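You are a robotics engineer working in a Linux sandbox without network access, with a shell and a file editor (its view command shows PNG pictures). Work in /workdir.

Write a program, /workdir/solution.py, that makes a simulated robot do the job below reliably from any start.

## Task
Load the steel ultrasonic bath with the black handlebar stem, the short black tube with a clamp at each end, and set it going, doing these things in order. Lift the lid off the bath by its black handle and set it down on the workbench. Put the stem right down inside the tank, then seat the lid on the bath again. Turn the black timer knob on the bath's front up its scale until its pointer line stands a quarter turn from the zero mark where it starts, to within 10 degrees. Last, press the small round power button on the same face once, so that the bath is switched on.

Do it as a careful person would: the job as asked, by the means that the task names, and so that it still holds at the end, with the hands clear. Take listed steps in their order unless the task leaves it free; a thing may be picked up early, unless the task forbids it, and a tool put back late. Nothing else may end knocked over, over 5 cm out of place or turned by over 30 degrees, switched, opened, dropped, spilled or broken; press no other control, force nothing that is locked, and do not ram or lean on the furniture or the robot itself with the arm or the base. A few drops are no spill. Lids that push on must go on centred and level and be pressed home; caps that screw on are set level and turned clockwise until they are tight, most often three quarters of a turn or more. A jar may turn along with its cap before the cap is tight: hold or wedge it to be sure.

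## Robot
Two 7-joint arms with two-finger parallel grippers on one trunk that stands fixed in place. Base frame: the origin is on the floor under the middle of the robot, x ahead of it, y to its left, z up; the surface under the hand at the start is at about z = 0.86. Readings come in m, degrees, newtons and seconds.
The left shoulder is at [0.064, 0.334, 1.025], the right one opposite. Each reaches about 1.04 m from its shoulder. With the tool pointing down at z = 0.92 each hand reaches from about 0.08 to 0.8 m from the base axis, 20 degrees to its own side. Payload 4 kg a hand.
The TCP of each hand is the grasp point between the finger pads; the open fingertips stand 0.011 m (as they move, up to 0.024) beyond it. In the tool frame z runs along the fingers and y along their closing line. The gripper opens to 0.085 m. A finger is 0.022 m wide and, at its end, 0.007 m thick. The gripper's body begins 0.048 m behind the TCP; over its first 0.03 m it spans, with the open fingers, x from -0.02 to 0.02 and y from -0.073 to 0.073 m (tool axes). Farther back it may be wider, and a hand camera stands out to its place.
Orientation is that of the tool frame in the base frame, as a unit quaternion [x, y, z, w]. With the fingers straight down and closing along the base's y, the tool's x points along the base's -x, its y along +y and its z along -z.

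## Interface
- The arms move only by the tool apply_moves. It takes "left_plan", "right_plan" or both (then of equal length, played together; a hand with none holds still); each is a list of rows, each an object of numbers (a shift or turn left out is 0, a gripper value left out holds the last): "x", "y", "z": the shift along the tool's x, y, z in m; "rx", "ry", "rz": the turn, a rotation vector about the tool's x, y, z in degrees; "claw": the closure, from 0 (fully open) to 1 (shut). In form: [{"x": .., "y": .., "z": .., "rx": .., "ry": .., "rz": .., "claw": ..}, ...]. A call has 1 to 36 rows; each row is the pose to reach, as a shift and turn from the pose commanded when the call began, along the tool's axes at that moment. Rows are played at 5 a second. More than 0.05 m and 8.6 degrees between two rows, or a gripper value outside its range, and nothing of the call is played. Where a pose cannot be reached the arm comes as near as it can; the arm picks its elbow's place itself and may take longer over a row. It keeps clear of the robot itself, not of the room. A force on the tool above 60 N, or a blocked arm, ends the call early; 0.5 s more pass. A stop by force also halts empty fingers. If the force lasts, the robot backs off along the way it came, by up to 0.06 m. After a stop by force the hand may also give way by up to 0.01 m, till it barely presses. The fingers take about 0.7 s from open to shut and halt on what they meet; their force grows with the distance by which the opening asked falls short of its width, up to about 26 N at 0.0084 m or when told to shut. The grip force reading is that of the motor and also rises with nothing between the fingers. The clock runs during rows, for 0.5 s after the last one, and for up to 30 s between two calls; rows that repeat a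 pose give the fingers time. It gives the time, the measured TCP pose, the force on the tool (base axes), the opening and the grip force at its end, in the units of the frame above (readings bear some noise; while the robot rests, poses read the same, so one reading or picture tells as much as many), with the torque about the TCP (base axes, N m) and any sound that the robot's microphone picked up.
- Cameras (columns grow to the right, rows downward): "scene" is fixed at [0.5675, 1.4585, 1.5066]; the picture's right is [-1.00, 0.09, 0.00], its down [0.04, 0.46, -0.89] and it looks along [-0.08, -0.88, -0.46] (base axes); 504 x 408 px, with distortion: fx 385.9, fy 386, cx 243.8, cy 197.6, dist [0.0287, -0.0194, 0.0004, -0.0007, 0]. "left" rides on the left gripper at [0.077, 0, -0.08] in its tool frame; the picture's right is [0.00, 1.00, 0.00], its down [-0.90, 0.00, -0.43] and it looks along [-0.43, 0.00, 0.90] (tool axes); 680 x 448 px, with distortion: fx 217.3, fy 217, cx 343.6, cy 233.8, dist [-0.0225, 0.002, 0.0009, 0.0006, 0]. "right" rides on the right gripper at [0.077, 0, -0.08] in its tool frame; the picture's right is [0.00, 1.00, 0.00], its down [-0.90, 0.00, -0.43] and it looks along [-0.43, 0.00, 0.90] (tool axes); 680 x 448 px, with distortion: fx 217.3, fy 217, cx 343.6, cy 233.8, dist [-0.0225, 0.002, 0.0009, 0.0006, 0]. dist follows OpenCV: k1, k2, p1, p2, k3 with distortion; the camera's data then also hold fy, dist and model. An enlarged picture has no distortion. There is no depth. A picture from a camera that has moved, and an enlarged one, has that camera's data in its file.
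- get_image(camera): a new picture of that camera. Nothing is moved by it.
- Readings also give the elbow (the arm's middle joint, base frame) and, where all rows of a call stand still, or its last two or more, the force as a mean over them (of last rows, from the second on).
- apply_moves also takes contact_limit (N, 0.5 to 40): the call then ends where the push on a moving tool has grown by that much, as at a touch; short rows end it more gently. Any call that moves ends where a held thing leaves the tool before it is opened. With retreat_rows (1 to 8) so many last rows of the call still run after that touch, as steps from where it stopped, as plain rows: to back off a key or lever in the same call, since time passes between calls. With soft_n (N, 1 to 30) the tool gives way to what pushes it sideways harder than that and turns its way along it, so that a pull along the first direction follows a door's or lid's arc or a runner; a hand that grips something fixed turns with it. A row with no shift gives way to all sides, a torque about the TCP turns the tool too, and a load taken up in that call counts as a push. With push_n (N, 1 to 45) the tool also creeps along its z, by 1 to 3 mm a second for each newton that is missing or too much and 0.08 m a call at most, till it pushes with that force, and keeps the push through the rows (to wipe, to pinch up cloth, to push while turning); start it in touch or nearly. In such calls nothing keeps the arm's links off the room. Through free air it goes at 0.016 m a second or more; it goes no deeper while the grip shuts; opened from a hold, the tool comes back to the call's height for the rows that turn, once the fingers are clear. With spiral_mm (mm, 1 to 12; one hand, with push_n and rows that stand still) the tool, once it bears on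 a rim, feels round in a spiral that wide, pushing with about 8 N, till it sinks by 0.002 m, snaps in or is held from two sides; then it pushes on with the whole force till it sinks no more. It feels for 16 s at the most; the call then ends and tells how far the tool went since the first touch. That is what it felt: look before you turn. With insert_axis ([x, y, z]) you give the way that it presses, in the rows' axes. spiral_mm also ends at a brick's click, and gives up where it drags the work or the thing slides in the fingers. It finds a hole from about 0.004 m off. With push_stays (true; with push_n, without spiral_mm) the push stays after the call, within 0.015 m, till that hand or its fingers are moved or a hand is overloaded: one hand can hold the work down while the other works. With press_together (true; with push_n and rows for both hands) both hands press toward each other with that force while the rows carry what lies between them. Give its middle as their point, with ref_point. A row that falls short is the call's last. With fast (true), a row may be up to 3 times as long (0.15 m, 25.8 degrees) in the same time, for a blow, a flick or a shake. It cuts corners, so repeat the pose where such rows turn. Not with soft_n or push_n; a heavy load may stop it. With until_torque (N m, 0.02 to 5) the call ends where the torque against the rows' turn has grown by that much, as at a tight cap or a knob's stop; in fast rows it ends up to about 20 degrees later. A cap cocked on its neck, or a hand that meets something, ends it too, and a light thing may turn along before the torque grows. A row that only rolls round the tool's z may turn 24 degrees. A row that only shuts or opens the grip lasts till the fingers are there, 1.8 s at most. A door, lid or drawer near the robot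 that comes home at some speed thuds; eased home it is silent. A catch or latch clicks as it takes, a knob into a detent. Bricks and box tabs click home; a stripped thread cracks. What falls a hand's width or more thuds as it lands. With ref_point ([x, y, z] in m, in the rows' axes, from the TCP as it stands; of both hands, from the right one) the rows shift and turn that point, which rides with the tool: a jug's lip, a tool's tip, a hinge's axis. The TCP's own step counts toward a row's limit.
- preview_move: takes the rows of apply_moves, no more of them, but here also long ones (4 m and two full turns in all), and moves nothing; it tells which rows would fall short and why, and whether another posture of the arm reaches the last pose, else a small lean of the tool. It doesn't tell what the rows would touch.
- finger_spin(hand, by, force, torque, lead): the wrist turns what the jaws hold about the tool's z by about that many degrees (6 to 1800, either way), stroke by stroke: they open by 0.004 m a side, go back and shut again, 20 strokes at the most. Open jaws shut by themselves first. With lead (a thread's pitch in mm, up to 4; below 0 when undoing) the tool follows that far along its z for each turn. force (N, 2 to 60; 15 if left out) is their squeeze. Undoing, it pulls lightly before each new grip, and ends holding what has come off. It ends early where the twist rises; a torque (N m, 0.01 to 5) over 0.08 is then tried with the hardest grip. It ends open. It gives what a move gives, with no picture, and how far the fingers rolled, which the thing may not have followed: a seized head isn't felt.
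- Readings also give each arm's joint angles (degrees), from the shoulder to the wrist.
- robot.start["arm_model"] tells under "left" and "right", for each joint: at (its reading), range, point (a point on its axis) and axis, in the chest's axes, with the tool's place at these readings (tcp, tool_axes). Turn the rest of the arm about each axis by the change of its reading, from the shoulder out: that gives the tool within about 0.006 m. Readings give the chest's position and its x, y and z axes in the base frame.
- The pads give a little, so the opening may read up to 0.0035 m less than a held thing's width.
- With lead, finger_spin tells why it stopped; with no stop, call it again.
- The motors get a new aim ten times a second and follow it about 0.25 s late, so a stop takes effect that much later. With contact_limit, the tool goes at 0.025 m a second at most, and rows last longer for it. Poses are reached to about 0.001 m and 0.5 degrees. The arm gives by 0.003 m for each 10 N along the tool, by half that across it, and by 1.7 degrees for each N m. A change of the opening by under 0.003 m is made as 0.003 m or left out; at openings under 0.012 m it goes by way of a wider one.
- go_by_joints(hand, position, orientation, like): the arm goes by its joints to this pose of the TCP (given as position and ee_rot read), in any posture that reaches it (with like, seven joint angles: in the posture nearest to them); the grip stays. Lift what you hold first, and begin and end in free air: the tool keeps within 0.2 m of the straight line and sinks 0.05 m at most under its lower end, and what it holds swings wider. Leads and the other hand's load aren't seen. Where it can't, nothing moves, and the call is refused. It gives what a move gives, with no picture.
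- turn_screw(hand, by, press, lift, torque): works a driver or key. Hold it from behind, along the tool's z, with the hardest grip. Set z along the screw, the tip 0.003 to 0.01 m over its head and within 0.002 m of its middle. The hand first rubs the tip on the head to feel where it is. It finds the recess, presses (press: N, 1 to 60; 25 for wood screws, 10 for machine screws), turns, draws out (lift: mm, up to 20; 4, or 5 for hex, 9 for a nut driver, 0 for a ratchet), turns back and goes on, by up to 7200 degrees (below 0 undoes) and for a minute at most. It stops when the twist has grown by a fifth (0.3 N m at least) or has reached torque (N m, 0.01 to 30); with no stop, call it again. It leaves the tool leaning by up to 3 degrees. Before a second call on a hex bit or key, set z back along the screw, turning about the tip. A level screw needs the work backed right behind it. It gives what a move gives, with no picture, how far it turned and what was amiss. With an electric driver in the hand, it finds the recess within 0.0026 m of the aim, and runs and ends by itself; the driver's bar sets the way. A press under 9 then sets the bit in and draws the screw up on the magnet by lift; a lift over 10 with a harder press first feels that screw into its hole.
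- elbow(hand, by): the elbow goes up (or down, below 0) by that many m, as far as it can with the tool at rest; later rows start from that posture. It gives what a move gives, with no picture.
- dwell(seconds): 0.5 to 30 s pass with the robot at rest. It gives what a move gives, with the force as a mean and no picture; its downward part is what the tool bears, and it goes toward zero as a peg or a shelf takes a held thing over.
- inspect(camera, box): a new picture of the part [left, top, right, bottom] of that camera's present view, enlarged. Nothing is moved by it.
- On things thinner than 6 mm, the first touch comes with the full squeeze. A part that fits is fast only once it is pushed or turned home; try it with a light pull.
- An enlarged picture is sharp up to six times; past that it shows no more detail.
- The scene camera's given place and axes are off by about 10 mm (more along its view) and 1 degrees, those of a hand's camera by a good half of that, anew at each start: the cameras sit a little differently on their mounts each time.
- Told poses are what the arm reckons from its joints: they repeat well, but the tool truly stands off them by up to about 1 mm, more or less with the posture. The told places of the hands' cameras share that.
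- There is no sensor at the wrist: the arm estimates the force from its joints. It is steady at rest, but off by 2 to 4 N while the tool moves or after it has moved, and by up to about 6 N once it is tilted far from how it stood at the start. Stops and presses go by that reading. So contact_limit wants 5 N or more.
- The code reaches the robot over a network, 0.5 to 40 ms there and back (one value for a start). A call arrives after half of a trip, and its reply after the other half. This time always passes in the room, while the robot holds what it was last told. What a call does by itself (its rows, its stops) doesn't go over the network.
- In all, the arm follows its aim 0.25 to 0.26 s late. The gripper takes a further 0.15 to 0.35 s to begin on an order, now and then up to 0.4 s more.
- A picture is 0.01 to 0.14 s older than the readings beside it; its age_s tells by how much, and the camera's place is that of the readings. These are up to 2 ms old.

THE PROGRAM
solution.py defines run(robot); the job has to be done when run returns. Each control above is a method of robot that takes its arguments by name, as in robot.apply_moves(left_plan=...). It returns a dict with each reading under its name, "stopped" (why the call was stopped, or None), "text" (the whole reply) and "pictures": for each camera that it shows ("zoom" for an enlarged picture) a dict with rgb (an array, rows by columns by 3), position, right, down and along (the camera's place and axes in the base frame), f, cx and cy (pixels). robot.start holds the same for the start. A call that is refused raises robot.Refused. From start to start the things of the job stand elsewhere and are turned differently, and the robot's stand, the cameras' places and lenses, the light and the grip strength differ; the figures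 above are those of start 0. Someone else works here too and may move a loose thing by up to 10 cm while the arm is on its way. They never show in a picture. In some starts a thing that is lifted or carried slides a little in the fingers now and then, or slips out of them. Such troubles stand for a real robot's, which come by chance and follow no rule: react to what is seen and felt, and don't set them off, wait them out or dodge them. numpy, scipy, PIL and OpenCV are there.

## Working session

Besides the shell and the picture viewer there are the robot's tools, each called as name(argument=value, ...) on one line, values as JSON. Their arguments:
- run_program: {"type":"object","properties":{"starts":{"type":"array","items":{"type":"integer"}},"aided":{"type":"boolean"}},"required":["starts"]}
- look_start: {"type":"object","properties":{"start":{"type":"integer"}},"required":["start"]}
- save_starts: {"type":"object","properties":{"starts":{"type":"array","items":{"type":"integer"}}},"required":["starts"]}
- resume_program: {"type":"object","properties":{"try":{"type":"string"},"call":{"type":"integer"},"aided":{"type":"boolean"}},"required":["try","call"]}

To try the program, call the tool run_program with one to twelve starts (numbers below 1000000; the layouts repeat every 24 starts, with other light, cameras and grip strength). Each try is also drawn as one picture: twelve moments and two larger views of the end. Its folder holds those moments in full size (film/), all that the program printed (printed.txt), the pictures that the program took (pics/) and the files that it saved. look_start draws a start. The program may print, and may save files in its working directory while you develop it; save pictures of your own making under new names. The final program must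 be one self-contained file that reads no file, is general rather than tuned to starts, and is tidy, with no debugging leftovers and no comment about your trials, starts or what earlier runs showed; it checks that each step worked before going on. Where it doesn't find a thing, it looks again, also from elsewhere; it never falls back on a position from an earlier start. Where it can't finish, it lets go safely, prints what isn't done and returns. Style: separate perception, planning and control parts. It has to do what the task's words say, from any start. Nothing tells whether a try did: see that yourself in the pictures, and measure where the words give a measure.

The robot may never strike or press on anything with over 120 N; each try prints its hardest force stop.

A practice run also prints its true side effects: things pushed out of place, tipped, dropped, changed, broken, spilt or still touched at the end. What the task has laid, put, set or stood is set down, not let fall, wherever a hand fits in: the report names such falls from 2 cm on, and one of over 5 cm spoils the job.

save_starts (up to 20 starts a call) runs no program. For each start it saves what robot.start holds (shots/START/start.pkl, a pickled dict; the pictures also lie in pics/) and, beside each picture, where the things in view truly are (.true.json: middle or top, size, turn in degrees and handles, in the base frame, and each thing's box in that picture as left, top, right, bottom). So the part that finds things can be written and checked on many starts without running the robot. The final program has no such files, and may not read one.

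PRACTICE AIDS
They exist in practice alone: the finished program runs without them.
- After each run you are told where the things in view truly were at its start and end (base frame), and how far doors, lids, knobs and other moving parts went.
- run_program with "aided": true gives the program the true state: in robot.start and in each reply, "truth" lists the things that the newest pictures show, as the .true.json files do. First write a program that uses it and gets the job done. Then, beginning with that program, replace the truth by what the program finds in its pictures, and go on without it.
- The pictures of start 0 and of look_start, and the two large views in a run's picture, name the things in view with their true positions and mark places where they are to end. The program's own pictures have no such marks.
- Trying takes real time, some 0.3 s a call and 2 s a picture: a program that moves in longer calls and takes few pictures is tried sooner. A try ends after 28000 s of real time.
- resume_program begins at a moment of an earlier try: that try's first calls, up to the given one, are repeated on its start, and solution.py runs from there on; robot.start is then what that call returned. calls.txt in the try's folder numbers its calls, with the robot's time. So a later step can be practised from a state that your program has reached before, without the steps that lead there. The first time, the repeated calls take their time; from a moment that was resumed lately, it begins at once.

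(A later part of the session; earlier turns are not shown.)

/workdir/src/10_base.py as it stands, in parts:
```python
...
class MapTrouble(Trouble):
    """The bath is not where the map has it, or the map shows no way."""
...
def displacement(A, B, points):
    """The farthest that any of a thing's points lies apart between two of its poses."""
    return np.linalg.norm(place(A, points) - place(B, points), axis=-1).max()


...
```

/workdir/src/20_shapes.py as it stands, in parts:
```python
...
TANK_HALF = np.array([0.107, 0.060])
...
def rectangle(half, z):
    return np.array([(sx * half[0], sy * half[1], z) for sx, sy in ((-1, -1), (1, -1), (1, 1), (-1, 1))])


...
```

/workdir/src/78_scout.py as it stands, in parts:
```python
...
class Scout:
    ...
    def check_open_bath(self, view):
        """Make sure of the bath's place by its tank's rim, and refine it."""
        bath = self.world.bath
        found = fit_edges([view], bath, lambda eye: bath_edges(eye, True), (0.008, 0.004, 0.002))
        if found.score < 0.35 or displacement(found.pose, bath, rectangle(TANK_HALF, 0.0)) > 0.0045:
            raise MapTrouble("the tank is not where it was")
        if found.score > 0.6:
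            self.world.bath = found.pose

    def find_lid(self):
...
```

```bash
cd /workdir && python - <<'E'
p='src/78_scout.py'
s=open(p).read()
old='''        if found.score < 0.35 or displacement(found.pose, bath, rectangle(TANK_HALF, 0.0)) > 0.0045:
            raise MapTrouble("the tank is not where it was")
        if found.score > 0.6:
            self.world.bath = found.pose
'''
new='''        apart = displacement(found.pose, bath, rectangle(TANK_HALF, 0.0))
        if found.score > 0.6 and apart < 0.007:
            self.world.bath = found.pose
        elif found.score < 0.35 or apart > 0.0045:
            raise MapTrouble("the tank is not where it was")
'''
assert old in s
open(p,'w').write(s.replace(old,new))
E
cat src/10_base.py src/20_shapes.py src/70_arm.py src/75_hand.py
```

```text
"""Load the ultrasonic bath with the handlebar stem, set its timer and switch it on.

Parts of this file: geometry, shapes, perception, planning, control, the job.
Poses are 4 x 4 matrices (or stacks of them) in the base frame; lengths are in
metres and angles in degrees unless a comment says otherwise.
"""
from collections import namedtuple
from functools import lru_cache
from itertools import combinations, cycle, product

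import cv2
import numpy as np
from scipy import ndimage
from scipy.optimize import least_squares
from scipy.spatial.transform import Rotation


class Trouble(Exception):
    """A step did not work out."""


class MapTrouble(Trouble):
    """The bath is not where the map has it, or the map shows no way."""


# =============================================================================
# Geometry
# =============================================================================

X, Y, Z = np.eye(3)


def unit(v):
    v = np.asarray(v, float)
    return v / np.maximum(np.linalg.norm(v, axis=-1, keepdims=True), 1e-12)


def pose(position=(0.0, 0.0, 0.0), rotation=np.eye(3)):
    position, rotation = np.asarray(position, float), np.asarray(rotation, float)
    T = np.zeros(np.broadcast_shapes(position.shape[:-1], rotation.shape[:-2]) + (4, 4))
    T[..., :3, :3], T[..., :3, 3], T[..., 3, 3] = rotation, position, 1.0
    return T


def shift(x=0.0, y=0.0, z=0.0):
    return pose(np.stack(np.broadcast_arrays(x, y, z), -1))


def spin(vectors):
    """The pure turn by these rotation vectors (radians)."""
    vectors = np.asarray(vectors, float)
    matrices = Rotation.from_rotvec(vectors.reshape(-1, 3)).as_matrix()
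    return pose(rotation=matrices.reshape(vectors.shape[:-1] + (3, 3)))


def turn(axis, degrees):
    return spin(np.radians(np.asarray(degrees, float))[..., None] * axis)


def inverse(T):
    return np.linalg.inv(T)


def place(T, points):
    """Points (n x 3) of a frame, seen from outside; one set for each pose."""
    return np.asarray(points, float) @ np.swapaxes(T[..., :3, :3], -1, -2) + T[..., None, :3, 3]


def origin(T):
    return T[..., :3, 3]


def rotation_vector(T):
    """The turn of each pose, in radians."""
    vectors = Rotation.from_matrix(T[..., :3, :3].reshape(-1, 3, 3)).as_rotvec()
    return vectors.reshape(T.shape[:-2] + (3,))


def gap(A, B):
    """Distance and angle between two poses."""
    step = inverse(A) @ B
    return (np.linalg.norm(origin(step), axis=-1),
            np.degrees(np.linalg.norm(rotation_vector(step), axis=-1)))


def displacement(A, B, points):
    """The farthest that any of a thing's points lies apart between two of its poses."""
    return np.linalg.norm(place(A, points) - place(B, points), axis=-1).max()


def bearing(v):
    return np.degrees(np.arctan2(v[..., 1], v[..., 0]))


def yaw_of(T):
    return bearing(T[..., :3, 0])


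def wrap(degrees, period=360.0):
    return (degrees + period / 2) % period - period / 2


def raised(T, height):
    return shift(z=height) @ T


def at_height(T, z):
    return raised(T, z - T[2, 3])


def between(start, end, share):
    """The poses at these shares of the straight leg from the start to the end."""
    leg, share = inverse(start) @ end, np.asarray(share)[..., None]
    return start @ pose(share * origin(leg)) @ spin(share * rotation_vector(leg))


def densify(poses, step=0.03, angle=6.0):
    """Evenly spaced poses along straight legs through the given ones."""
    dense = [poses[0]]
    for start, end in zip(poses[:-1], poses[1:]):
        distance, degrees = gap(start, end)
        count = max(1, int(np.ceil(max(distance / step, degrees / angle))))
        dense.extend(between(start, end, np.arange(1, count + 1) / count))
    return np.array(dense)


def along(corners, spacing, closed=False):
    """Points along a polyline, no farther apart than the spacing."""
    corners = np.asarray(corners, float)
    if closed:
        corners = np.vstack([corners, corners[:1]])
    legs = [np.linspace(a, b, int(np.ceil(np.linalg.norm(b - a) / spacing)) + 1)[:-1]
            for a, b in zip(corners[:-1], corners[1:])]
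    return np.vstack(legs if closed else legs + [corners[-1:]])


def circle(centre, a, b, radius, count):
    angles = np.linspace(0, 2 * np.pi, count, endpoint=False)[:, None]
    return np.asarray(centre) + radius * (np.cos(angles) * a + np.sin(angles) * b)


def box_distance(points, low, high):
    """Signed distance from an upright box."""
    beyond = np.maximum(np.subtract(low, points), np.subtract(points, high))
    return np.linalg.norm(np.maximum(beyond, 0), axis=-1) + np.minimum(beyond.max(-1), 0)


# =============================================================================
# Shapes of the hand and of the things, each in its own frame
# =============================================================================

BENCH_HEIGHT = 0.86
FULL_OPENING = 0.085
PAD_HALF_WIDTH = 0.011
WRIST_TO_TCP = 0.31

# Bath: origin on the bench under its middle, x to the right along its front, y to its back.
BATH_HALF = np.array([0.135, 0.088])
BATH_TOP = 0.180
FRONT = -BATH_HALF[1]
TANK_HALF = np.array([0.107, 0.060])
TANK_FLOOR = 0.060
DIAL_PLATE = (0.0125, 0.0545, 0.012, 0.0535)  # left, right, bottom, top
DISPLAY = (-0.0775, -0.0165, 0.019, 0.0475)
KNOB = np.array([0.0335, FRONT, 0.032])
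KNOB_RADIUS, KNOB_LENGTH = 0.011, 0.016
BUTTON = np.array([0.094, FRONT, 0.026])
BUTTON_HEIGHT = 0.005

# Lid: origin in the middle of its underside, x along the handle.
LID_HALF = np.array([0.131, 0.084])
LID_THICKNESS = 0.003
HANDLE_HEIGHT, HANDLE_HALF_LENGTH, HANDLE_RADIUS = 0.026, 0.0375, 0.0042
HANDLE_CORNERS = [(side * x, 0.0, z) for side in (-1, 1) for x, z in (
    (HANDLE_HALF_LENGTH, 0.005), (HANDLE_HALF_LENGTH, 0.015), (0.0343, 0.0228), (0.0265, HANDLE_HEIGHT))[::-side]]
HANDLE_PARTS = tuple((a, b, HANDLE_RADIUS) for a, b in zip(HANDLE_CORNERS[:-1], HANDLE_CORNERS[1:]))

# Stem: origin in its middle, x towards the handlebar clamp, z along the steerer clamp.
# Each part is a cylinder: one end, the other end, radius.
STEM_PARTS = (
    ((-0.050, 0.0, 0.0), (0.054, 0.0, 0.0), 0.0155),
    ((-0.0505, 0.0, -0.020), (-0.0505, 0.0, 0.020), 0.0152),
    ((0.054, -0.019, 0.0), (0.054, 0.019, 0.0), 0.017),
    ((-0.068, -0.012, 0.011), (-0.068, 0.008, 0.011), 0.004),
    ((-0.068, -0.012, -0.011), (-0.068, 0.008, -0.011), 0.004),
) + tuple(((0.044, y, z), (0.070, y, z), 0.0045) for y in (-0.014, 0.014) for z in (-0.0165, 0.0165))


def finger_swing(opening):
    """How far the finger links have swung from fully open, in radians."""
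    return np.arccos((opening / 2 - 0.0057) / 0.0575) - np.arctan2(0.044, 0.037)


def fingertip(opening):
    """How far the fingertips stand beyond the TCP."""
    swing = finger_swing(opening)
    return 0.011 + 0.037 * np.sin(swing) + 0.044 * (np.cos(swing) - 1)


@lru_cache(maxsize=None)
def hand_parts(opening, spacing=0.005):
    """Surface points of the hand's convex parts, in the tool frame."""
    def slab(outline, half_thickness):
        yz = along(outline, spacing, closed=True)
        return np.vstack([np.c_[np.full(len(yz), x), yz] for x in (-half_thickness, half_thickness)])

    def link(a, b, radius, half_thickness):
        ends = np.vstack([circle(end, X[:2], Y[:2], radius, 10) for end in (a, b)])
        return slab(ends[cv2.convexHull(ends.astype(np.float32), returnPoints=False)[:, 0]], half_thickness)

    def block(xz, half_width):
        xz = along(xz, 2 * spacing, closed=True)
        ys = along([[-half_width], [half_width]], 3 * spacing)[:, 0]
        return np.vstack([np.c_[xz[:, 0], np.full(len(xz), y), xz[:, 1]] for y in ys])

    swing, tip, half = finger_swing(opening), fingertip(opening), opening / 2
    joint = (half + 0.0255, tip - 0.051)
    knuckle = (0.0306 + 0.0315 * np.cos(swing) + 0.0061 * np.sin(swing),
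               -0.0835 + 0.0315 * np.sin(swing) - 0.0061 * np.cos(swing))
    finger = [
        slab([(half, tip), (half + 0.0075, tip), (half + 0.0075, tip - 0.038), (half, tip - 0.038)],
             PAD_HALF_WIDTH),
        slab([(half + 0.007, tip - 0.005), (half + 0.0135, tip - 0.008), (half + 0.0135, tip - 0.04),
              (half + 0.007, tip - 0.04)], 0.008),
        link((half + 0.0075, tip - 0.0445), joint, 0.006, 0.0135),
        link(joint, knuckle, 0.0062, 0.014),
        link((half + 0.0075, tip - 0.0445), (0.0132, -0.0775), 0.006, 0.0195),
    ]
    palm = slab([(-0.02, -0.048), (0.02, -0.048), (0.042, -0.085), (0.0375, -0.1), (-0.0375, -0.1),
                 (-0.042, -0.085)], 0.011)
    camera = block([(0.064, -0.094), (0.087, -0.083), (0.099, -0.106), (0.076, -0.118)], 0.016)
    back_box = block([(-0.033, -0.084), (-0.056, -0.084), (-0.056, -0.123), (-0.033, -0.123)], 0.02)
    wrist_housing = block([(0.035, -0.138), (0.082, -0.138), (0.082, -0.172), (0.035, -0.172)], 0.046)
    body = np.vstack([circle((0, 0, z), X, Y, 0.038, 14) for z in np.arange(-0.1, -0.27, -0.02)])
    wrist = np.vstack([circle((0, 0, z), X, Y, 0.05, 12) for z in (-0.28, -0.31, -0.34)])
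    return finger + [part * (1, -1, 1) for part in finger] + [palm, camera, back_box, wrist_housing, body, wrist]


def hand_points(opening, spacing=0.005):
    return np.vstack(hand_parts(round(opening, 3), spacing))


def cylinder_rims(start, end, radius, count=16):
    axis = unit(np.subtract(end, start))
    a = unit(np.cross(axis, X if abs(axis[0]) < 0.9 else Y))
    return np.vstack([circle(centre, a, np.cross(axis, a), radius, count) for centre in (start, end)])


class StemShape:
    """The stem as it lies: rolled about its length, with its middle this high and its two ends this wide."""

    def __init__(self, roll, height, widths):
        self.height, self.widths = height, widths
        self.parts = [(*place(turn(X, roll), ends), radius) for *ends, radius in STEM_PARTS]
        tube = [circle((x, 0, 0), Y, Z, STEM_PARTS[0][2], 10) for x in np.arange(-0.03, 0.04, 0.01)]
        self.points = np.vstack([cylinder_rims(*part, count=10) for part in self.parts] + tube)

    def width_at(self, grip):
        return self.widths[int(grip[0, 3] > 0)]


STEM_SHAPES = (StemShape(0, 0.021, (0.031, 0.041)), StemShape(90, 0.018, (0.040, 0.041)))
Stem = namedtuple("Stem", "pose shape")


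def rectangle(half, z):
    return np.array([(sx * half[0], sy * half[1], z) for sx, sy in ((-1, -1), (1, -1), (1, 1), (-1, 1))])


def on_front(left, right, bottom, top):
    return np.array([(left, FRONT, bottom), (right, FRONT, bottom), (right, FRONT, top), (left, FRONT, top)])


def housing_distance(points):
    """Signed distance from the bath's housing with its open tank, in the bath's frame."""
    outer = box_distance(points, (*-BATH_HALF, 0.0), (*BATH_HALF, BATH_TOP))
    from_wall = np.min(TANK_HALF - np.abs(points[..., :2]), axis=-1)
    over_rim = points[..., 2] - BATH_TOP
    inner = np.where(over_rim > 0, np.hypot(from_wall, over_rim), from_wall)
    inner = np.minimum(inner, points[..., 2] - TANK_FLOOR)
    return np.where(from_wall > 0, np.maximum(inner, outer), np.maximum(outer, from_wall))


def knob_distance(points):
    """Signed distance from the timer knob, in the bath's frame."""
    return box_distance(points - KNOB, (-KNOB_RADIUS, -KNOB_LENGTH, -KNOB_RADIUS), (KNOB_RADIUS, 0.0, KNOB_RADIUS))


def lid_distance(points):
    """Signed distance from the lid with its handle, in the lid's frame."""
    plate = box_distance(points, (*-LID_HALF, 0.0), (*LID_HALF, LID_THICKNESS))
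    reach = (HANDLE_HALF_LENGTH + HANDLE_RADIUS, HANDLE_RADIUS)
    return np.minimum(plate, box_distance(points, (*np.negative(reach), 0.0), (*reach, HANDLE_HEIGHT + HANDLE_RADIUS)))


# =============================================================================
# Control
# =============================================================================

class Arm:
    """One arm with its gripper and camera."""

    MOST_ROWS = 36

    def __init__(self, robot, side):
        self.robot, self.side = robot, side
        self.reading = robot.start
        self.mount = Mount()
        chest = pose(robot.start["chest position"], np.transpose(robot.start["chest axes"]))
        self.chain = Chain(robot.start["arm_model"][side], chest)

    def _value(self, name):
        return np.array(self.reading[f"{self.side}_{name}"], float)

    @property
    def tool(self):
        return pose(self._value("position"), Rotation.from_quat(self._value("ee_rot")).as_matrix())

    @property
    def joints(self):
        return np.radians(self._value("joint angles"))

    @property
    def opening(self):
        return float(self._value("width"))

    @property
    def force(self):
        return self._value("force")

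    def view_of(self, picture):
        return View(picture, self.mount, self.tool, min(self.opening, FULL_OPENING))

    def look(self):
        return self.view_of(self.robot.get_image(camera=self.side)["pictures"][self.side])

    def look_closer(self, view, points):
        """An enlarged picture of the part of the present view that holds these points."""
        pixels = view.project(points)[0]
        middle = (pixels.min(0) + pixels.max(0)) / 2
        half = view.size / 2 * np.clip((np.ptp(pixels, axis=0) / view.size).max(), 0.17, 1.0)
        middle = np.clip(middle, half, view.size - half)
        box = [int(v) for v in (*(middle - half), *(middle + half))]
        return self.view_of(self.robot.inspect(camera=self.side, box=box)["pictures"]["zoom"])

    def wait(self, seconds=0.6):
        self.reading = self.robot.dwell(seconds=seconds)

    def _plan(self, steps, opening=None):
        """Rows for poses that are given relative to the tool."""
        rows = [dict(zip(("x", "y", "z", "rx", "ry", "rz"), map(float, (*origin(T), *np.degrees(rotation_vector(T))))))
                for T in steps]
        if opening is not None:
            for row in rows:
                row["claw"] = float(np.clip(1 - opening / FULL_OPENING, 0, 1))
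        return {f"{self.side}_plan": rows}

    def play(self, steps, opening=None, **options):
        """One call of rows. Gives the reason of a stop, or None."""
        try:
            self.reading = self.robot.apply_moves(**self._plan(steps, opening), **options)
        except self.robot.Refused as refusal:
            raise Trouble(f"a move was refused ({refusal})") from refusal
        return self.reading["stopped"]

    def nudge(self, height):
        """Shift the aim up or down a little, whether or not the tool can follow."""
        self.play([inverse(self.tool) @ raised(self.tool, height)] * 2)

    def set_opening(self, opening):
        if abs(opening - self.opening) > 0.002:
            self.play([np.eye(4)], opening)

    def pinch(self, least, most):
        """Shut the fingers on something whose width lies in this range."""
        self.set_opening(0.0)
        if not least < self.opening < most:
            raise Trouble(f"the fingers shut to {1000 * self.opening:.0f} mm")

    def move(self, *waypoints, step=0.03, angle=6.0, **options):
        """Straight legs through the waypoints. Gives the reason of a stop, or None."""
        path = densify([self.tool, *waypoints], step, angle)[1:]
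        while len(path):
            steps = inverse(self.tool) @ path[:self.MOST_ROWS]
            too_far = np.flatnonzero(gap(np.eye(4), steps)[1] > 120)
            count = too_far[0] if len(too_far) else len(steps)
            stop = self.play(steps[:count], **options)
            distance, degrees = gap(self.tool, path[count - 1])
            if stop or distance > 0.012 or degrees > 2.5:
                return stop or "the arm fell short"
            path = path[count:]
        return None

    def go(self, *waypoints, **options):
        """A move that has to arrive."""
        stop = self.move(*waypoints, **options)
        if stop:
            raise Trouble(stop)

    def go_exactly(self, *waypoints, **options):
        self.go(*waypoints, **options)
        for _ in range(2):
            distance, degrees = gap(self.tool, waypoints[-1])
            if distance > 0.0008 or degrees > 0.5:
                self.go(waypoints[-1])

    def travel(self, goal, posture):
        """Go to a pose by the joints, in about this posture. Tells whether the robot could."""
        try:
            self.reading = self.robot.go_by_joints(
                hand=self.side, position=origin(goal).tolist(),
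                orientation=Rotation.from_matrix(goal[:3, :3]).as_quat().tolist(),
                like=np.degrees(posture).tolist())
        except self.robot.Refused:
            return False
        if self.reading["stopped"]:
            raise Trouble(self.reading["stopped"])
        return True

    def travel_high(self, goal):
        """Travel to a pose high over the bench. Tells whether the arm got there."""
        postures = self.chain.postures_for([goal], self.joints, lambda points: points[..., 2] - BENCH_HEIGHT - 0.2)
        return any(self.travel(goal, posture) for posture, _ in postures[:3])

    def can_follow(self, waypoints):
        """Whether the robot says that it reaches all these poses from here."""
        reply = self.robot.preview_move(**self._plan(inverse(self.tool) @ np.array(waypoints)))
        return "every row is in reach" in reply["text"]


class Hand:
    """The working arm among the things on the bench. It keeps in mind how to get out again."""

    PRESS = 0.004  # how far the arm pushes on when a lowered thing has touched
    SLACK_GRIP = 0.0015  # asked to shut by this much, the fingers just hold a thing

    def __init__(self, arm, world):
        self.arm, self.world = arm, world
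        self.way_out = []  # poses that lead back out of a tight place
        self.way_back = []  # poses that lead to where the held thing was taken from
        self.lost_at = None  # where a thing has slipped out of the fingers

    def withdraw(self):
        """Back out the way the hand came, and up to travelling height."""
        if len(self.way_out):
            self.arm.go(*self._rest_of(self.way_out), step=0.015, angle=4.0)
        self.way_out = []
        high = self.arm.chain.within_reach(self.world.at_travel_height(self.arm.tool))
        if gap(self.arm.tool, high)[0] > 0.02:
            self.arm.go(high)

    def _rest_of(self, path):
        """The waypoints of a path that still lie ahead of the tool."""
        legs = np.array([gap(self.arm.tool, densify(leg, 0.002))[0].min() for leg in zip(path[:-1], path[1:])])
        return list(path[1 + np.flatnonzero(legs < legs.min() + 0.001)[-1]:])

    def begin(self, ways, purpose):
        """Travel to the beginning of the best way that the arm can follow."""
        self.withdraw()
        for way, posture in choose(self.arm.chain, self.world, self.arm.joints, ways):
            if self.arm.travel(way.waypoints[0], posture) and self.arm.can_follow(way.waypoints[1:]):
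                return way
        raise MapTrouble(f"the arm has no way to {purpose}")

    def carry(self, *waypoints, **options):
        """Move on, with the held thing if there is one. Gives the reason of a stop, or None."""
        if self.way_back:
            self.way_back[:0] = waypoints[::-1]
        stop = self.arm.move(*waypoints, **options)
        if self.has_lost_its_load() or "left the tool" in (stop or ""):
            raise Trouble("the held thing has slipped out")
        if stop and "contact_limit" not in options:
            raise Trouble(stop)
        return stop

    def feel_along(self, path, near_enough, step=0.004, limit=8):
        """Follow the rest of a path gently. Tells whether a touch near its end stopped the tool."""
        for _ in range(3):
            stop = self.carry(*self._rest_of(path), step=step, angle=2.0, contact_limit=limit)
            if not stop or gap(self.arm.tool, path[-1])[0] < near_enough:
                return bool(stop)
        raise Trouble("something is in the way")

    def close_in(self, goal):
        """The last stretch towards a grip."""
        if self.feel_along([self.arm.tool, goal], 0.004):
            self.arm.go(backed(self.arm.tool, 0.0015))

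    def take(self, near, on, widths):
        """Come from the pose near and grip a thing at the pose on."""
        loose = self.arm.opening
        self.arm.go_exactly(pose((origin(near) - origin(on)) * 0.4) @ on)
        self.way_out = [on, near]
        self.close_in(on)
        try:
            self.arm.pinch(*widths)
        except Trouble:
            self.arm.set_opening(loose)
            raise
        self.way_out, self.way_back = [], [on]

    def twist(self, swing, widths):
        """Pinch a knob, swing it round and let it go. Gives the shift by which it drew the fingers to its middle."""
        loose = self.arm.opening
        self.arm.go_exactly(swing[0])
        aim = self.arm.tool
        try:
            self.arm.pinch(*widths)
            drawn = pose((inverse(aim) @ self.arm.tool)[1, 3] * aim[:3, 1])
            stop = self.arm.play(inverse(aim) @ drawn @ swing)
        finally:
            self.arm.set_opening(loose)
        if stop:
            raise Trouble(stop)
        return drawn

    def has_lost_its_load(self):
        return bool(self.way_back) and self.arm.opening < 0.003

    def lower(self, waypoints, early, **options):
        """Lower the held thing till it bears firmly, which may be this much before the last waypoint."""
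        path = [self.arm.tool, *waypoints, raised(waypoints[-1], -0.008)]
        for _ in range(3):
            if not self.feel_along(path, early + 0.008, **options):
                return
            touched = self.arm.tool
            self.arm.nudge(-self.PRESS)
            if touched[2, 3] - self.arm.tool[2, 3] < self.PRESS / 2:
                return

    def let_go(self):
        """Slacken the grip, so that the thing can swing down onto what bears it, and then open a little."""
        width, self.way_back = self.arm.opening, []
        if width > 0.015:
            self.arm.play([np.eye(4)], width - self.SLACK_GRIP)
        self.arm.set_opening(width + RELEASE_PLAY)
        self.arm.wait()

    def set_down(self, waypoints, early, **options):
        """Lower the held thing, take the push off it, let it go and be ready to back off."""
        self.lower(waypoints, early, **options)
        self.arm.nudge(self.PRESS)
        self.let_go()
        self.way_out = [self.arm.tool, backed(self.arm.tool, 0.05)]

    def recover(self):
        """Lay back what is held and get clear."""
        if self.way_back:
            self.arm.wait(1.0)
        if self.has_lost_its_load():
            self.way_back, self.lost_at = [], origin(self.arm.tool)
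        if self.way_back:
            self.set_down(self._rest_of(self.way_back), 0.1, limit=10)
        self.withdraw()

    def give_up(self):
        """With no way left: set what is held on what lies under it, and rise."""
        if self.way_back and not self.has_lost_its_load():
            self.arm.move(at_height(self.arm.tool, self.world.bench), step=0.004, contact_limit=8)
            self.let_go()
        self.way_out, self.way_back = [], []
        self.arm.move(raised(self.arm.tool, 0.1), step=0.004, contact_limit=15)
```

```bash
cd /workdir && cat src/65_plan.py
```

```text
# =============================================================================
# Planning: ways of the hand
# =============================================================================

TRAVEL_HEIGHT = 0.33  # over the bench
HANDLE_OPENING, KNOB_OPENING = 0.024, 0.036
RELEASE_PLAY = 0.006  # by how much the fingers open to let go
LID_SLIDE = 0.014  # how far the lid can slide down between the pads and still be held
STEM_LIFT = 0.07

# A way begins at travelling height. Its merit counts in degrees of joint freedom.
Way = namedtuple("Way", "waypoints merit detail")


class World:
    """What is known of the bench and of the things on it."""

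    CLUTTER_DOUBT = 0.008

    def __init__(self, room, bath, views):
        self.room, self.bench = room, room.bench
        self.note_survey(bath, views)
        self.lid, self.stem = self.seat, None
        self.blocked = []  # spots where something was in the way of the lid

    @property
    def seat(self):
        return raised(self.bath, BATH_TOP)

    def note_survey(self, bath, views):
        self.bath = bath
        for view in views:
            self.room.add(view)
        self.room.leave_out(bath, (*-BATH_HALF - 0.03, -1), (*BATH_HALF + 0.03, 1))
        self.clutter = self.room.clutter_distance()

    def note_stem(self, found):
        if self.stem is None:
            self.room.leave_out(found.pose, (-0.09, -0.034, -1), (0.09, 0.034, 0.07))
            self.clutter = self.room.clutter_distance()
        self.stem = Stem(found.pose, found.shape)

    def distance(self, points):
        """From the bench, the bath and everything else that stays where it is."""
        return np.min([points[..., 2] - self.bench, housing_distance(place(inverse(self.bath), points)),
                       self.clutter(points) - self.CLUTTER_DOUBT], axis=0)

    def clearance(self, poses, points):
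        """The least distance of the points from those things, for each pose."""
        return self.distance(place(np.asarray(poses), points)).min(-1)

    def at_travel_height(self, T):
        return raised(T, max(self.bench + TRAVEL_HEIGHT - T[2, 3], 0.0))


def choose(chain, world, present, ways, most=12):
    """The most promising of the ways that the arm can follow, each with a posture, the best first."""
    options = []
    for way in sorted(ways, key=lambda way: -way.merit)[:4 * most]:
        postures = chain.postures_for(way.waypoints, present, world.distance)
        options += [(way.merit + merit, way, posture) for posture, merit in postures[:2]]
        if len(options) >= most:
            break
    return [option[1:] for option in sorted(options, key=lambda option: -option[0])]


def settle(misses, start):
    """The values near the start for which the misses are least."""
    return least_squares(misses, start, x_scale=0.01, max_nfev=40).x


def shortfall(distances, wanted):
    return np.maximum(wanted - distances, 0)


def survey_stations(chain, bench, knob):
    """Poses that show the bench before and beside the knob from all round, with the camera turned anew each time."""
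    stations = ((-0.30, -0.16, 0.36, 10, 40), (-0.33, 0.02, 0.33, 0, 90), (-0.28, 0.24, 0.33, 10, 60),
                (-0.25, 0.40, 0.33, 10, 90), (-0.10, 0.34, 0.32, 14, 130), (-0.14, 0.10, 0.33, 15, 175),
                (-0.12, -0.04, 0.33, 15, 215), (-0.13, -0.20, 0.33, 15, 270), (-0.26, -0.46, 0.33, 10, 300))
    poses = []
    for ahead, aside, height, lean, roll in stations:
        position = np.array([np.clip(knob[0] + ahead, 0.3, 0.58), knob[1] + aside, bench + height])
        poses.append(chain.within_reach(pose(position) @ tool_attitude(bearing(position - chain.shoulder), lean, roll)))
    return poses


def ways_to_view(chain, world, lens, present, eyes, targets):
    """Tool poses that put the camera at one of the eyes, with all targets in its picture."""
    heading = bearing(targets.mean(0) - chain.shoulder)
    attitudes = np.array([tool_attitude(heading, lean, roll)
                          for lean, roll in product((0, 15, 30, 45), range(0, 360, 20))])
    ways = []
    for rank, eye in enumerate(eyes):
        tools = pose(eye - place(attitudes, [lens.in_tool])[:, 0]) @ attitudes
        off_centre = lens.off_centre(tools, targets)
        hidden = np.mean(world.clutter(np.linspace(eye, targets, 30)[:-3]).min(0) < 0)
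        fit = (off_centre < 1) & (chain.stretch(tools) < -0.005)
        for T, off in zip(tools[fit], off_centre[fit]):
            waypoints = [chain.within_reach(world.at_travel_height(T)), T]
            if world.clearance(densify(waypoints), hand_points(FULL_OPENING, 0.012)).min() > 0.02:
                ways.append(Way(waypoints, -10 * off - 0.03 * gap(present, T)[1] - 3 * rank - 30 * hidden, rank))
    return ways


# ----------------------------------------------------------------------------- the lid

LID_POINTS = level_grid(-LID_HALF, LID_HALF + 0.001, LID_HALF[1] / 4, 0.0).reshape(-1, 3) * (1.04, 1, 1)


@lru_cache(maxsize=None)
def handle_grips():
    """Tool poses in the lid's frame that pinch its handle, as deep as the plate lets the fingers go."""
    fingers = np.vstack([hand_points(opening) for opening in (HANDLE_OPENING, 0.016, 0.008)])
    grips = []
    for across, lengthwise, flip in product((0, -10, 10, -20, 20, -28, 28, -36, 36), (0, -10, 10, -20, 20), (0, 180)):
        T = shift(z=HANDLE_HEIGHT) @ turn(X, across) @ turn(Y, lengthwise) @ DOWN @ turn(Z, flip)
        grips.append(backed(T, (place(T, fingers)[:, 2].min() - LID_THICKNESS - 0.0025) / T[2, 2]))
    return np.array(grips)


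def parking_places(world, count=6):
    """Poses for the lid on bare parts of the bench, well away from the stem and near the bath."""
    spots = level_grid(world.room.low, world.room.high, 0.018, world.bench).reshape(-1, 3)
    bare = world.room.bare_distance()
    spots = spots[bare(spots) > LID_HALF[1] + 0.008]
    turns = np.arange(-75, 76, 15.0)
    places = (pose(spots)[:, None] @ turn(Z, yaw_of(world.bath) + turns)).reshape(-1, 4, 4)
    points = place(places, LID_POINTS)
    margin = np.minimum(bare(points), housing_distance(place(inverse(world.bath), points)) - 0.01).min(1)
    from_stem = np.full(len(places), 1.0) if world.stem is None else box_distance(
        place(inverse(world.stem.pose), points), (-0.1, -0.02, -1), (0.075, 0.02, 1)).min(1)
    merit = (np.minimum(margin, 0.04) + 0.3 * np.minimum(from_stem, 0.08) - 0.0001 * np.tile(np.abs(turns), len(spots))
             - 0.03 * np.linalg.norm(origin(places) - origin(world.bath), axis=1))
    for blocked in world.blocked:
        merit -= 0.05 * (np.linalg.norm(origin(places) - blocked, axis=1) < 0.1)
    usable = (margin > 0.01) & (from_stem > 0.02)
    return best_distinct(places[usable], merit[usable], count, apart=0.05)


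def lid_path(world, source, target):
    """The lid lifted, over the target and close to it, as low as the things between allow; and its clearance."""
    close = raised(target, LID_SLIDE + 0.003)
    lowest = max(source[2, 3], target[2, 3]) + (0.03 if gap(source, target)[0] > 0.03 else 0.02)
    paths = []
    for extra in (0.0, 0.025, 0.05, 0.08):
        path = [at_height(T, lowest + extra) for T in (source, target)] + [close]
        clearance = world.clutter(place(densify(path, 0.02), LID_POINTS)).min()
        paths.append((min(clearance, 0.025) - 0.05 * extra, path))
    clearance, path = max(paths, key=lambda option: option[0])
    return path, clearance


def lid_waypoints(chain, world, source, path, target, grip):
    """Over the handle, near it, on it; along the lid's path, on the target and back from it."""
    near = backed(source @ grip, 0.05)
    return [chain.within_reach(world.at_travel_height(near)), near,
            *(T @ grip for T in (source, *path, target)), backed(target @ grip, 0.05)]


def ways_for_lid(chain, world, source, targets):
    """Ways to carry the lid from the source to one of the targets, of which the first are the better."""
    ways = []
    grips = handle_grips()
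    depth = -np.linalg.norm(origin(grips) - (0, 0, HANDLE_HEIGHT), axis=1)
    for rank, target in enumerate(targets):
        path, lid_clearance = lid_path(world, source, target)
        reachable = np.all([chain.stretch(T @ grips) < 0 for T in (source, *path)], axis=0)
        for i in sorted(np.flatnonzero(reachable), key=lambda i: -depth[i])[:8]:
            waypoints = lid_waypoints(chain, world, source, path, target, grips[i])
            clearance = world.clearance(densify(waypoints, 0.05, 15), hand_points(HANDLE_OPENING, 0.012)).min()
            if clearance > 0.002:
                ways.append(Way(waypoints, 1500 * depth[i] + 1000 * lid_clearance - 3 * rank, (path, target, grips[i])))
    return ways


# ----------------------------------------------------------------------------- the stem

def stem_grips(x):
    """Tool poses in the stem's frame that grip it at x, near one end, and point towards the other end."""
    return [backed(shift(x) @ turn(Y, np.sign(x) * pitch) @ DOWN @ turn(Z, flip), 0.008)
            for pitch, flip in product((-5, 5, 15, 25, 35, 45), (0, 180))]


def way_onto_stem(chain, world, grip):
    """The best way over the stem, near it and on it; its detail is the opening of the fingers."""
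    on, ways = world.stem.pose @ grip, []
    for near, play in product((backed(on, 0.07), raised(on, 0.07)), (0.025, 0.013)):
        waypoints = [chain.within_reach(world.at_travel_height(near)), near, on]
        opening = world.stem.shape.width_at(grip) + play
        points = place(densify(waypoints, 0.015), hand_points(opening, 0.008))
        clearance = min(world.clutter(points).min() - world.CLUTTER_DOUBT, 0.015,
                        housing_distance(place(inverse(world.bath), points)).min(),
                        lid_distance(place(inverse(world.lid), points)).min())
        if clearance > -0.005:
            near_robot = shortfall(points[..., 0].min(), 0.12)
            ways.append(Way(waypoints, 1500 * clearance - 200 * near_robot + 200 * play, opening))
    return max(ways, key=lambda way: way.merit, default=None)


class TankPlanner:
    """Plans how the held stem goes down into the tank. Its poses are those of the stem in the bath's frame."""

    SURE_TOUCH = 0.005  # the stem is to meet the floor this much before the hand is at its lowest

    def __init__(self, chain, world, grip):
        self.chain, self.world, self.grip = chain, world, grip
        self.points = world.stem.shape.points
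        hand = hand_points(world.stem.shape.width_at(grip) + RELEASE_PLAY, 0.008)
        self.hand = place(grip, hand[hand[:, 2] > -0.18])

    def misses(self, T, hand_margin, stem_margin):
        """How far the hand and the stem are from keeping clear of the tank's walls, and the arm within reach."""
        off_floor = np.maximum(place(T, self.points), (-1, -1, TANK_FLOOR + 0.03))
        return np.r_[shortfall(housing_distance(place(T, self.hand)), hand_margin),
                     shortfall(housing_distance(off_floor), stem_margin),
                     4 * shortfall(-self.chain.stretch(self.world.bath @ T @ self.grip), 0.004)]

    def lowest(self, direction):
        """One end on the tank's floor, and the held end as deep as the hand can go."""
        def stem_at(values):
            x, y, yaw, slant, roll = values
            T = shift(x, y) @ spin(10 * roll * X) @ turn(Z, direction) @ spin(10 * yaw * Z) @ spin(10 * slant * Y)
            return raised(T, TANK_FLOOR - self.SURE_TOUCH - place(T, self.points)[:, 2].min())

        def misses(values):
            T = stem_at(values)
            return np.r_[self.misses(T, 0.0045, 0.008), 0.08 * (T[2, 3] - TANK_FLOOR), 0.03 * values]

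        return stem_at(settle(misses, np.array([0, 0, 0, -0.07 * np.sign(self.grip[0, 3]), 0.02])))

    def next_above(self, T, margin):
        def stem_at(values):
            return pose(origin(T) + (*values[:2], 0.015)) @ spin(10 * values[2:]) @ pose(rotation=T[:3, :3])

        def misses(values):
            return np.r_[self.misses(stem_at(values), margin, margin + 0.003), 0.3 * values]

        return stem_at(settle(misses, np.zeros(5)))

    def descent(self, direction):
        """From over the rim down to the floor, with the stem along the tank this way round; None if it cannot be."""
        stems = [self.lowest(direction)]
        if np.any(np.abs(place(stems[0], self.points)[:, :2]) > TANK_HALF):
            return None
        while place(stems[-1], self.points)[:, 2].min() < BATH_TOP + 0.02:
            stems.append(self.next_above(stems[-1], min(0.0045 + 0.002 * len(stems), 0.016)))
        if any(self.misses(T, 0.002, 0.002)[:-1].any() for T in densify(stems, 0.004, 2.0)):
            return None
        return np.array(stems[::-1])


def way_across(chain, world, grip, lifted, entry):
    """The tool's way with the stem from where it was lifted to over the tank, as low as the things between allow.

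    Its detail is its clearance.
    """
    shape = world.stem.shape
    load = np.vstack([hand_points(shape.width_at(grip), 0.015), place(inverse(grip), shape.points)])
    steps_aside = pose(circle((0, 0, 0), X, Y, 0.06, 8)) @ lifted
    aside = steps_aside[np.argmax(sum(world.clearance(raised(steps_aside, up), load) for up in (0.0, 0.08)))]
    enough, ways = min(0.035, world.clearance(lifted, load) - 0.003), []
    for start, rise, extra, share in product((lifted, aside), (0.0, 0.08, 0.16, 0.24), (0.02, 0.06), (0.7, 0.5, 0.3)):
        halfway = at_height(between(start, entry, share), entry[2, 3] + extra)
        waypoints = [chain.within_reach(T) for T in (start, raised(start, rise), halfway, raised(entry, 0.02))]
        clearance = world.clearance(densify([lifted, *waypoints], 0.025, 10), load).min()
        ways.append(Way([*waypoints, entry], 1000 * min(clearance, 0.035) - 30 * rise, clearance))
        if clearance > enough:
            break
    return max(ways, key=lambda way: way.merit)


def ways_with_grip(chain, world, present, grip):
    """Ways to take the stem with this grip and to carry it down into the tank, one for each way round."""
    onto, lifted = way_onto_stem(chain, world, grip), raised(world.stem.pose @ grip, STEM_LIFT)
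    if onto is None or not chain.postures_for(onto.waypoints[1:], present, world.distance):
        return []
    ways = []
    for descent in map(TankPlanner(chain, world, grip).descent, (0, 180)):
        if descent is None:
            continue
        tools = world.bath @ descent @ grip
        across = way_across(chain, world, grip, lifted, tools[0])
        merit = onto.merit + across.merit - 1000 * descent[-1, 2, 3] - 0.04 * gap(lifted, tools[0])[1]
        if across.detail > 0.0:
            ways.append(Way([*onto.waypoints, lifted, *across.waypoints, *tools[1:]], merit,
                            (grip, onto.detail, across.waypoints, descent)))
    return ways


def ways_for_stem(chain, world, present):
    """Ways to load the stem, held by its steerer end or, if the arm has few of those, by the other."""
    ways = []
    for x in (-0.038, 0.048):
        ways += [way for grip in stem_grips(x) for way in ways_with_grip(chain, world, present, grip)]
        if len(choose(chain, world, present, ways, 3)) >= 3:
            break
    return ways


# ----------------------------------------------------------------------------- the knob and the button

def tip_pose(slope, roll, opening):
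    """The tool in a frame on the bath's front, sloping down to it, its foremost fingertip edge at the origin."""
    T = turn(X, -90 - slope) @ turn(Z, 90 + roll)
    tips = place(T, rectangle((PAD_HALF_WIDTH, opening / 2 + 0.007), fingertip(opening)))
    return pose(-tips[tips[:, 1] > tips[:, 1].max() - 0.002].mean(0)) @ T


def front_clearance(world, tools, opening):
    """Clearance of the hand at the bath's front, but for the fingertips that are meant to be close to it."""
    points = hand_points(opening, 0.008)
    return world.clearance(tools, points[points[:, 2] < -0.012])


def way_to_front(chain, world, T, opening, up):
    """Down along the bath's front to a pose a little off T, as far out as the things there allow, and its clearance."""
    outward, best = -world.bath[:3, 1], (None, -1.0)
    for out in (0.05, 0.03, 0.015, 0.008):
        near = pose(min(out, 0.02) * outward + up) @ T
        over = pose(out * outward + up + 0.06 * Z) @ T
        waypoints = [chain.within_reach(world.at_travel_height(over)), over, near]
        clearance = min(front_clearance(world, densify(waypoints, 0.015), opening).min(), 0.02)
        if clearance > best[1]:
            best = waypoints, clearance
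    return best


def on_knob(bath, grip, angles):
    """Tool poses on the knob, swung about its axis by these angles, clockwise as seen from the front."""
    return bath @ pose(KNOB) @ turn(Y, angles) @ grip


def free_swings(world, grip, stroke):
    """The best swings on the knob, of at most this stroke, near upright and anywhere: merit, middle and span."""
    angles = np.arange(-50.0, 50.1, 2.5)
    clearance = front_clearance(world, on_knob(world.bath, grip, angles), KNOB_OPENING)
    swings = []
    for a, b in combinations(range(len(angles)), 2):
        least, middle, span = clearance[a:b + 1].min(), (angles[a] + angles[b]) / 2, angles[b] - angles[a]
        if least > -0.002 and min(10, stroke) <= span < stroke + 2.5:
            swings.append((3000 * min(least, 0.01) + 0.5 * min(span, stroke) - 0.15 * abs(middle), middle, span))
    upright = [swing for swing in swings if abs(swing[1]) + swing[2] / 2 <= 30]
    return {max(choice) for choice in (upright, swings) if choice}


def ways_to_knob(chain, world, stroke):
    """Ways down to the knob that end with a swing to and fro, over at most this many degrees."""
    ways = []
    for slope, roll in ((40, 180), (46, 180), (51, 180), (45, 0), (53, 0), (60, 0)):
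        grip = shift(y=-0.004) @ tip_pose(slope, roll, 2 * KNOB_RADIUS)
        for merit, middle, span in free_swings(world, grip, stroke):
            swing = on_knob(world.bath, grip, middle + span * np.array([0, -0.5, 0, 0.5]))
            radial = (world.bath @ turn(Y, middle))[:3, 2]
            waypoints, clearance = way_to_front(chain, world, swing[0], KNOB_OPENING, 0.025 * radial)
            if clearance > -0.002:
                merit += 1000 * min(clearance, 0.01) + 0.02 * roll
                ways.append(Way([*waypoints, *swing], merit, (grip, middle, span)))
    return ways


def ways_to_button(chain, world):
    """Ways that end with the shut fingertips on the button."""
    touches, ways = [], []
    for slope, swing, roll in product((40, 50, 60), range(-60, 61, 10), (180, 0, 135, 225)):
        T = pose(BUTTON - BUTTON_HEIGHT * Y) @ turn(Y, swing) @ tip_pose(slope, roll, 0.0)
        clearance = min(front_clearance(world, world.bath @ T, 0.0), 0.015,
                        knob_distance(place(T, hand_points(0.0, 0.008))).min())
        touches.append((2000 * clearance - 0.15 * abs(swing) - 0.1 * slope - 3 * (roll % 180 > 0), world.bath @ T))
    for merit, T in sorted(touches, key=lambda touch: -touch[0])[:16]:
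        waypoints, clearance = way_to_front(chain, world, T, 0.0, np.zeros(3))
        if min(clearance, front_clearance(world, T, 0.0)) > -0.002:
            ways.append(Way([*waypoints, T], merit + 1000 * min(clearance, 0.015), None))
    return ways
```

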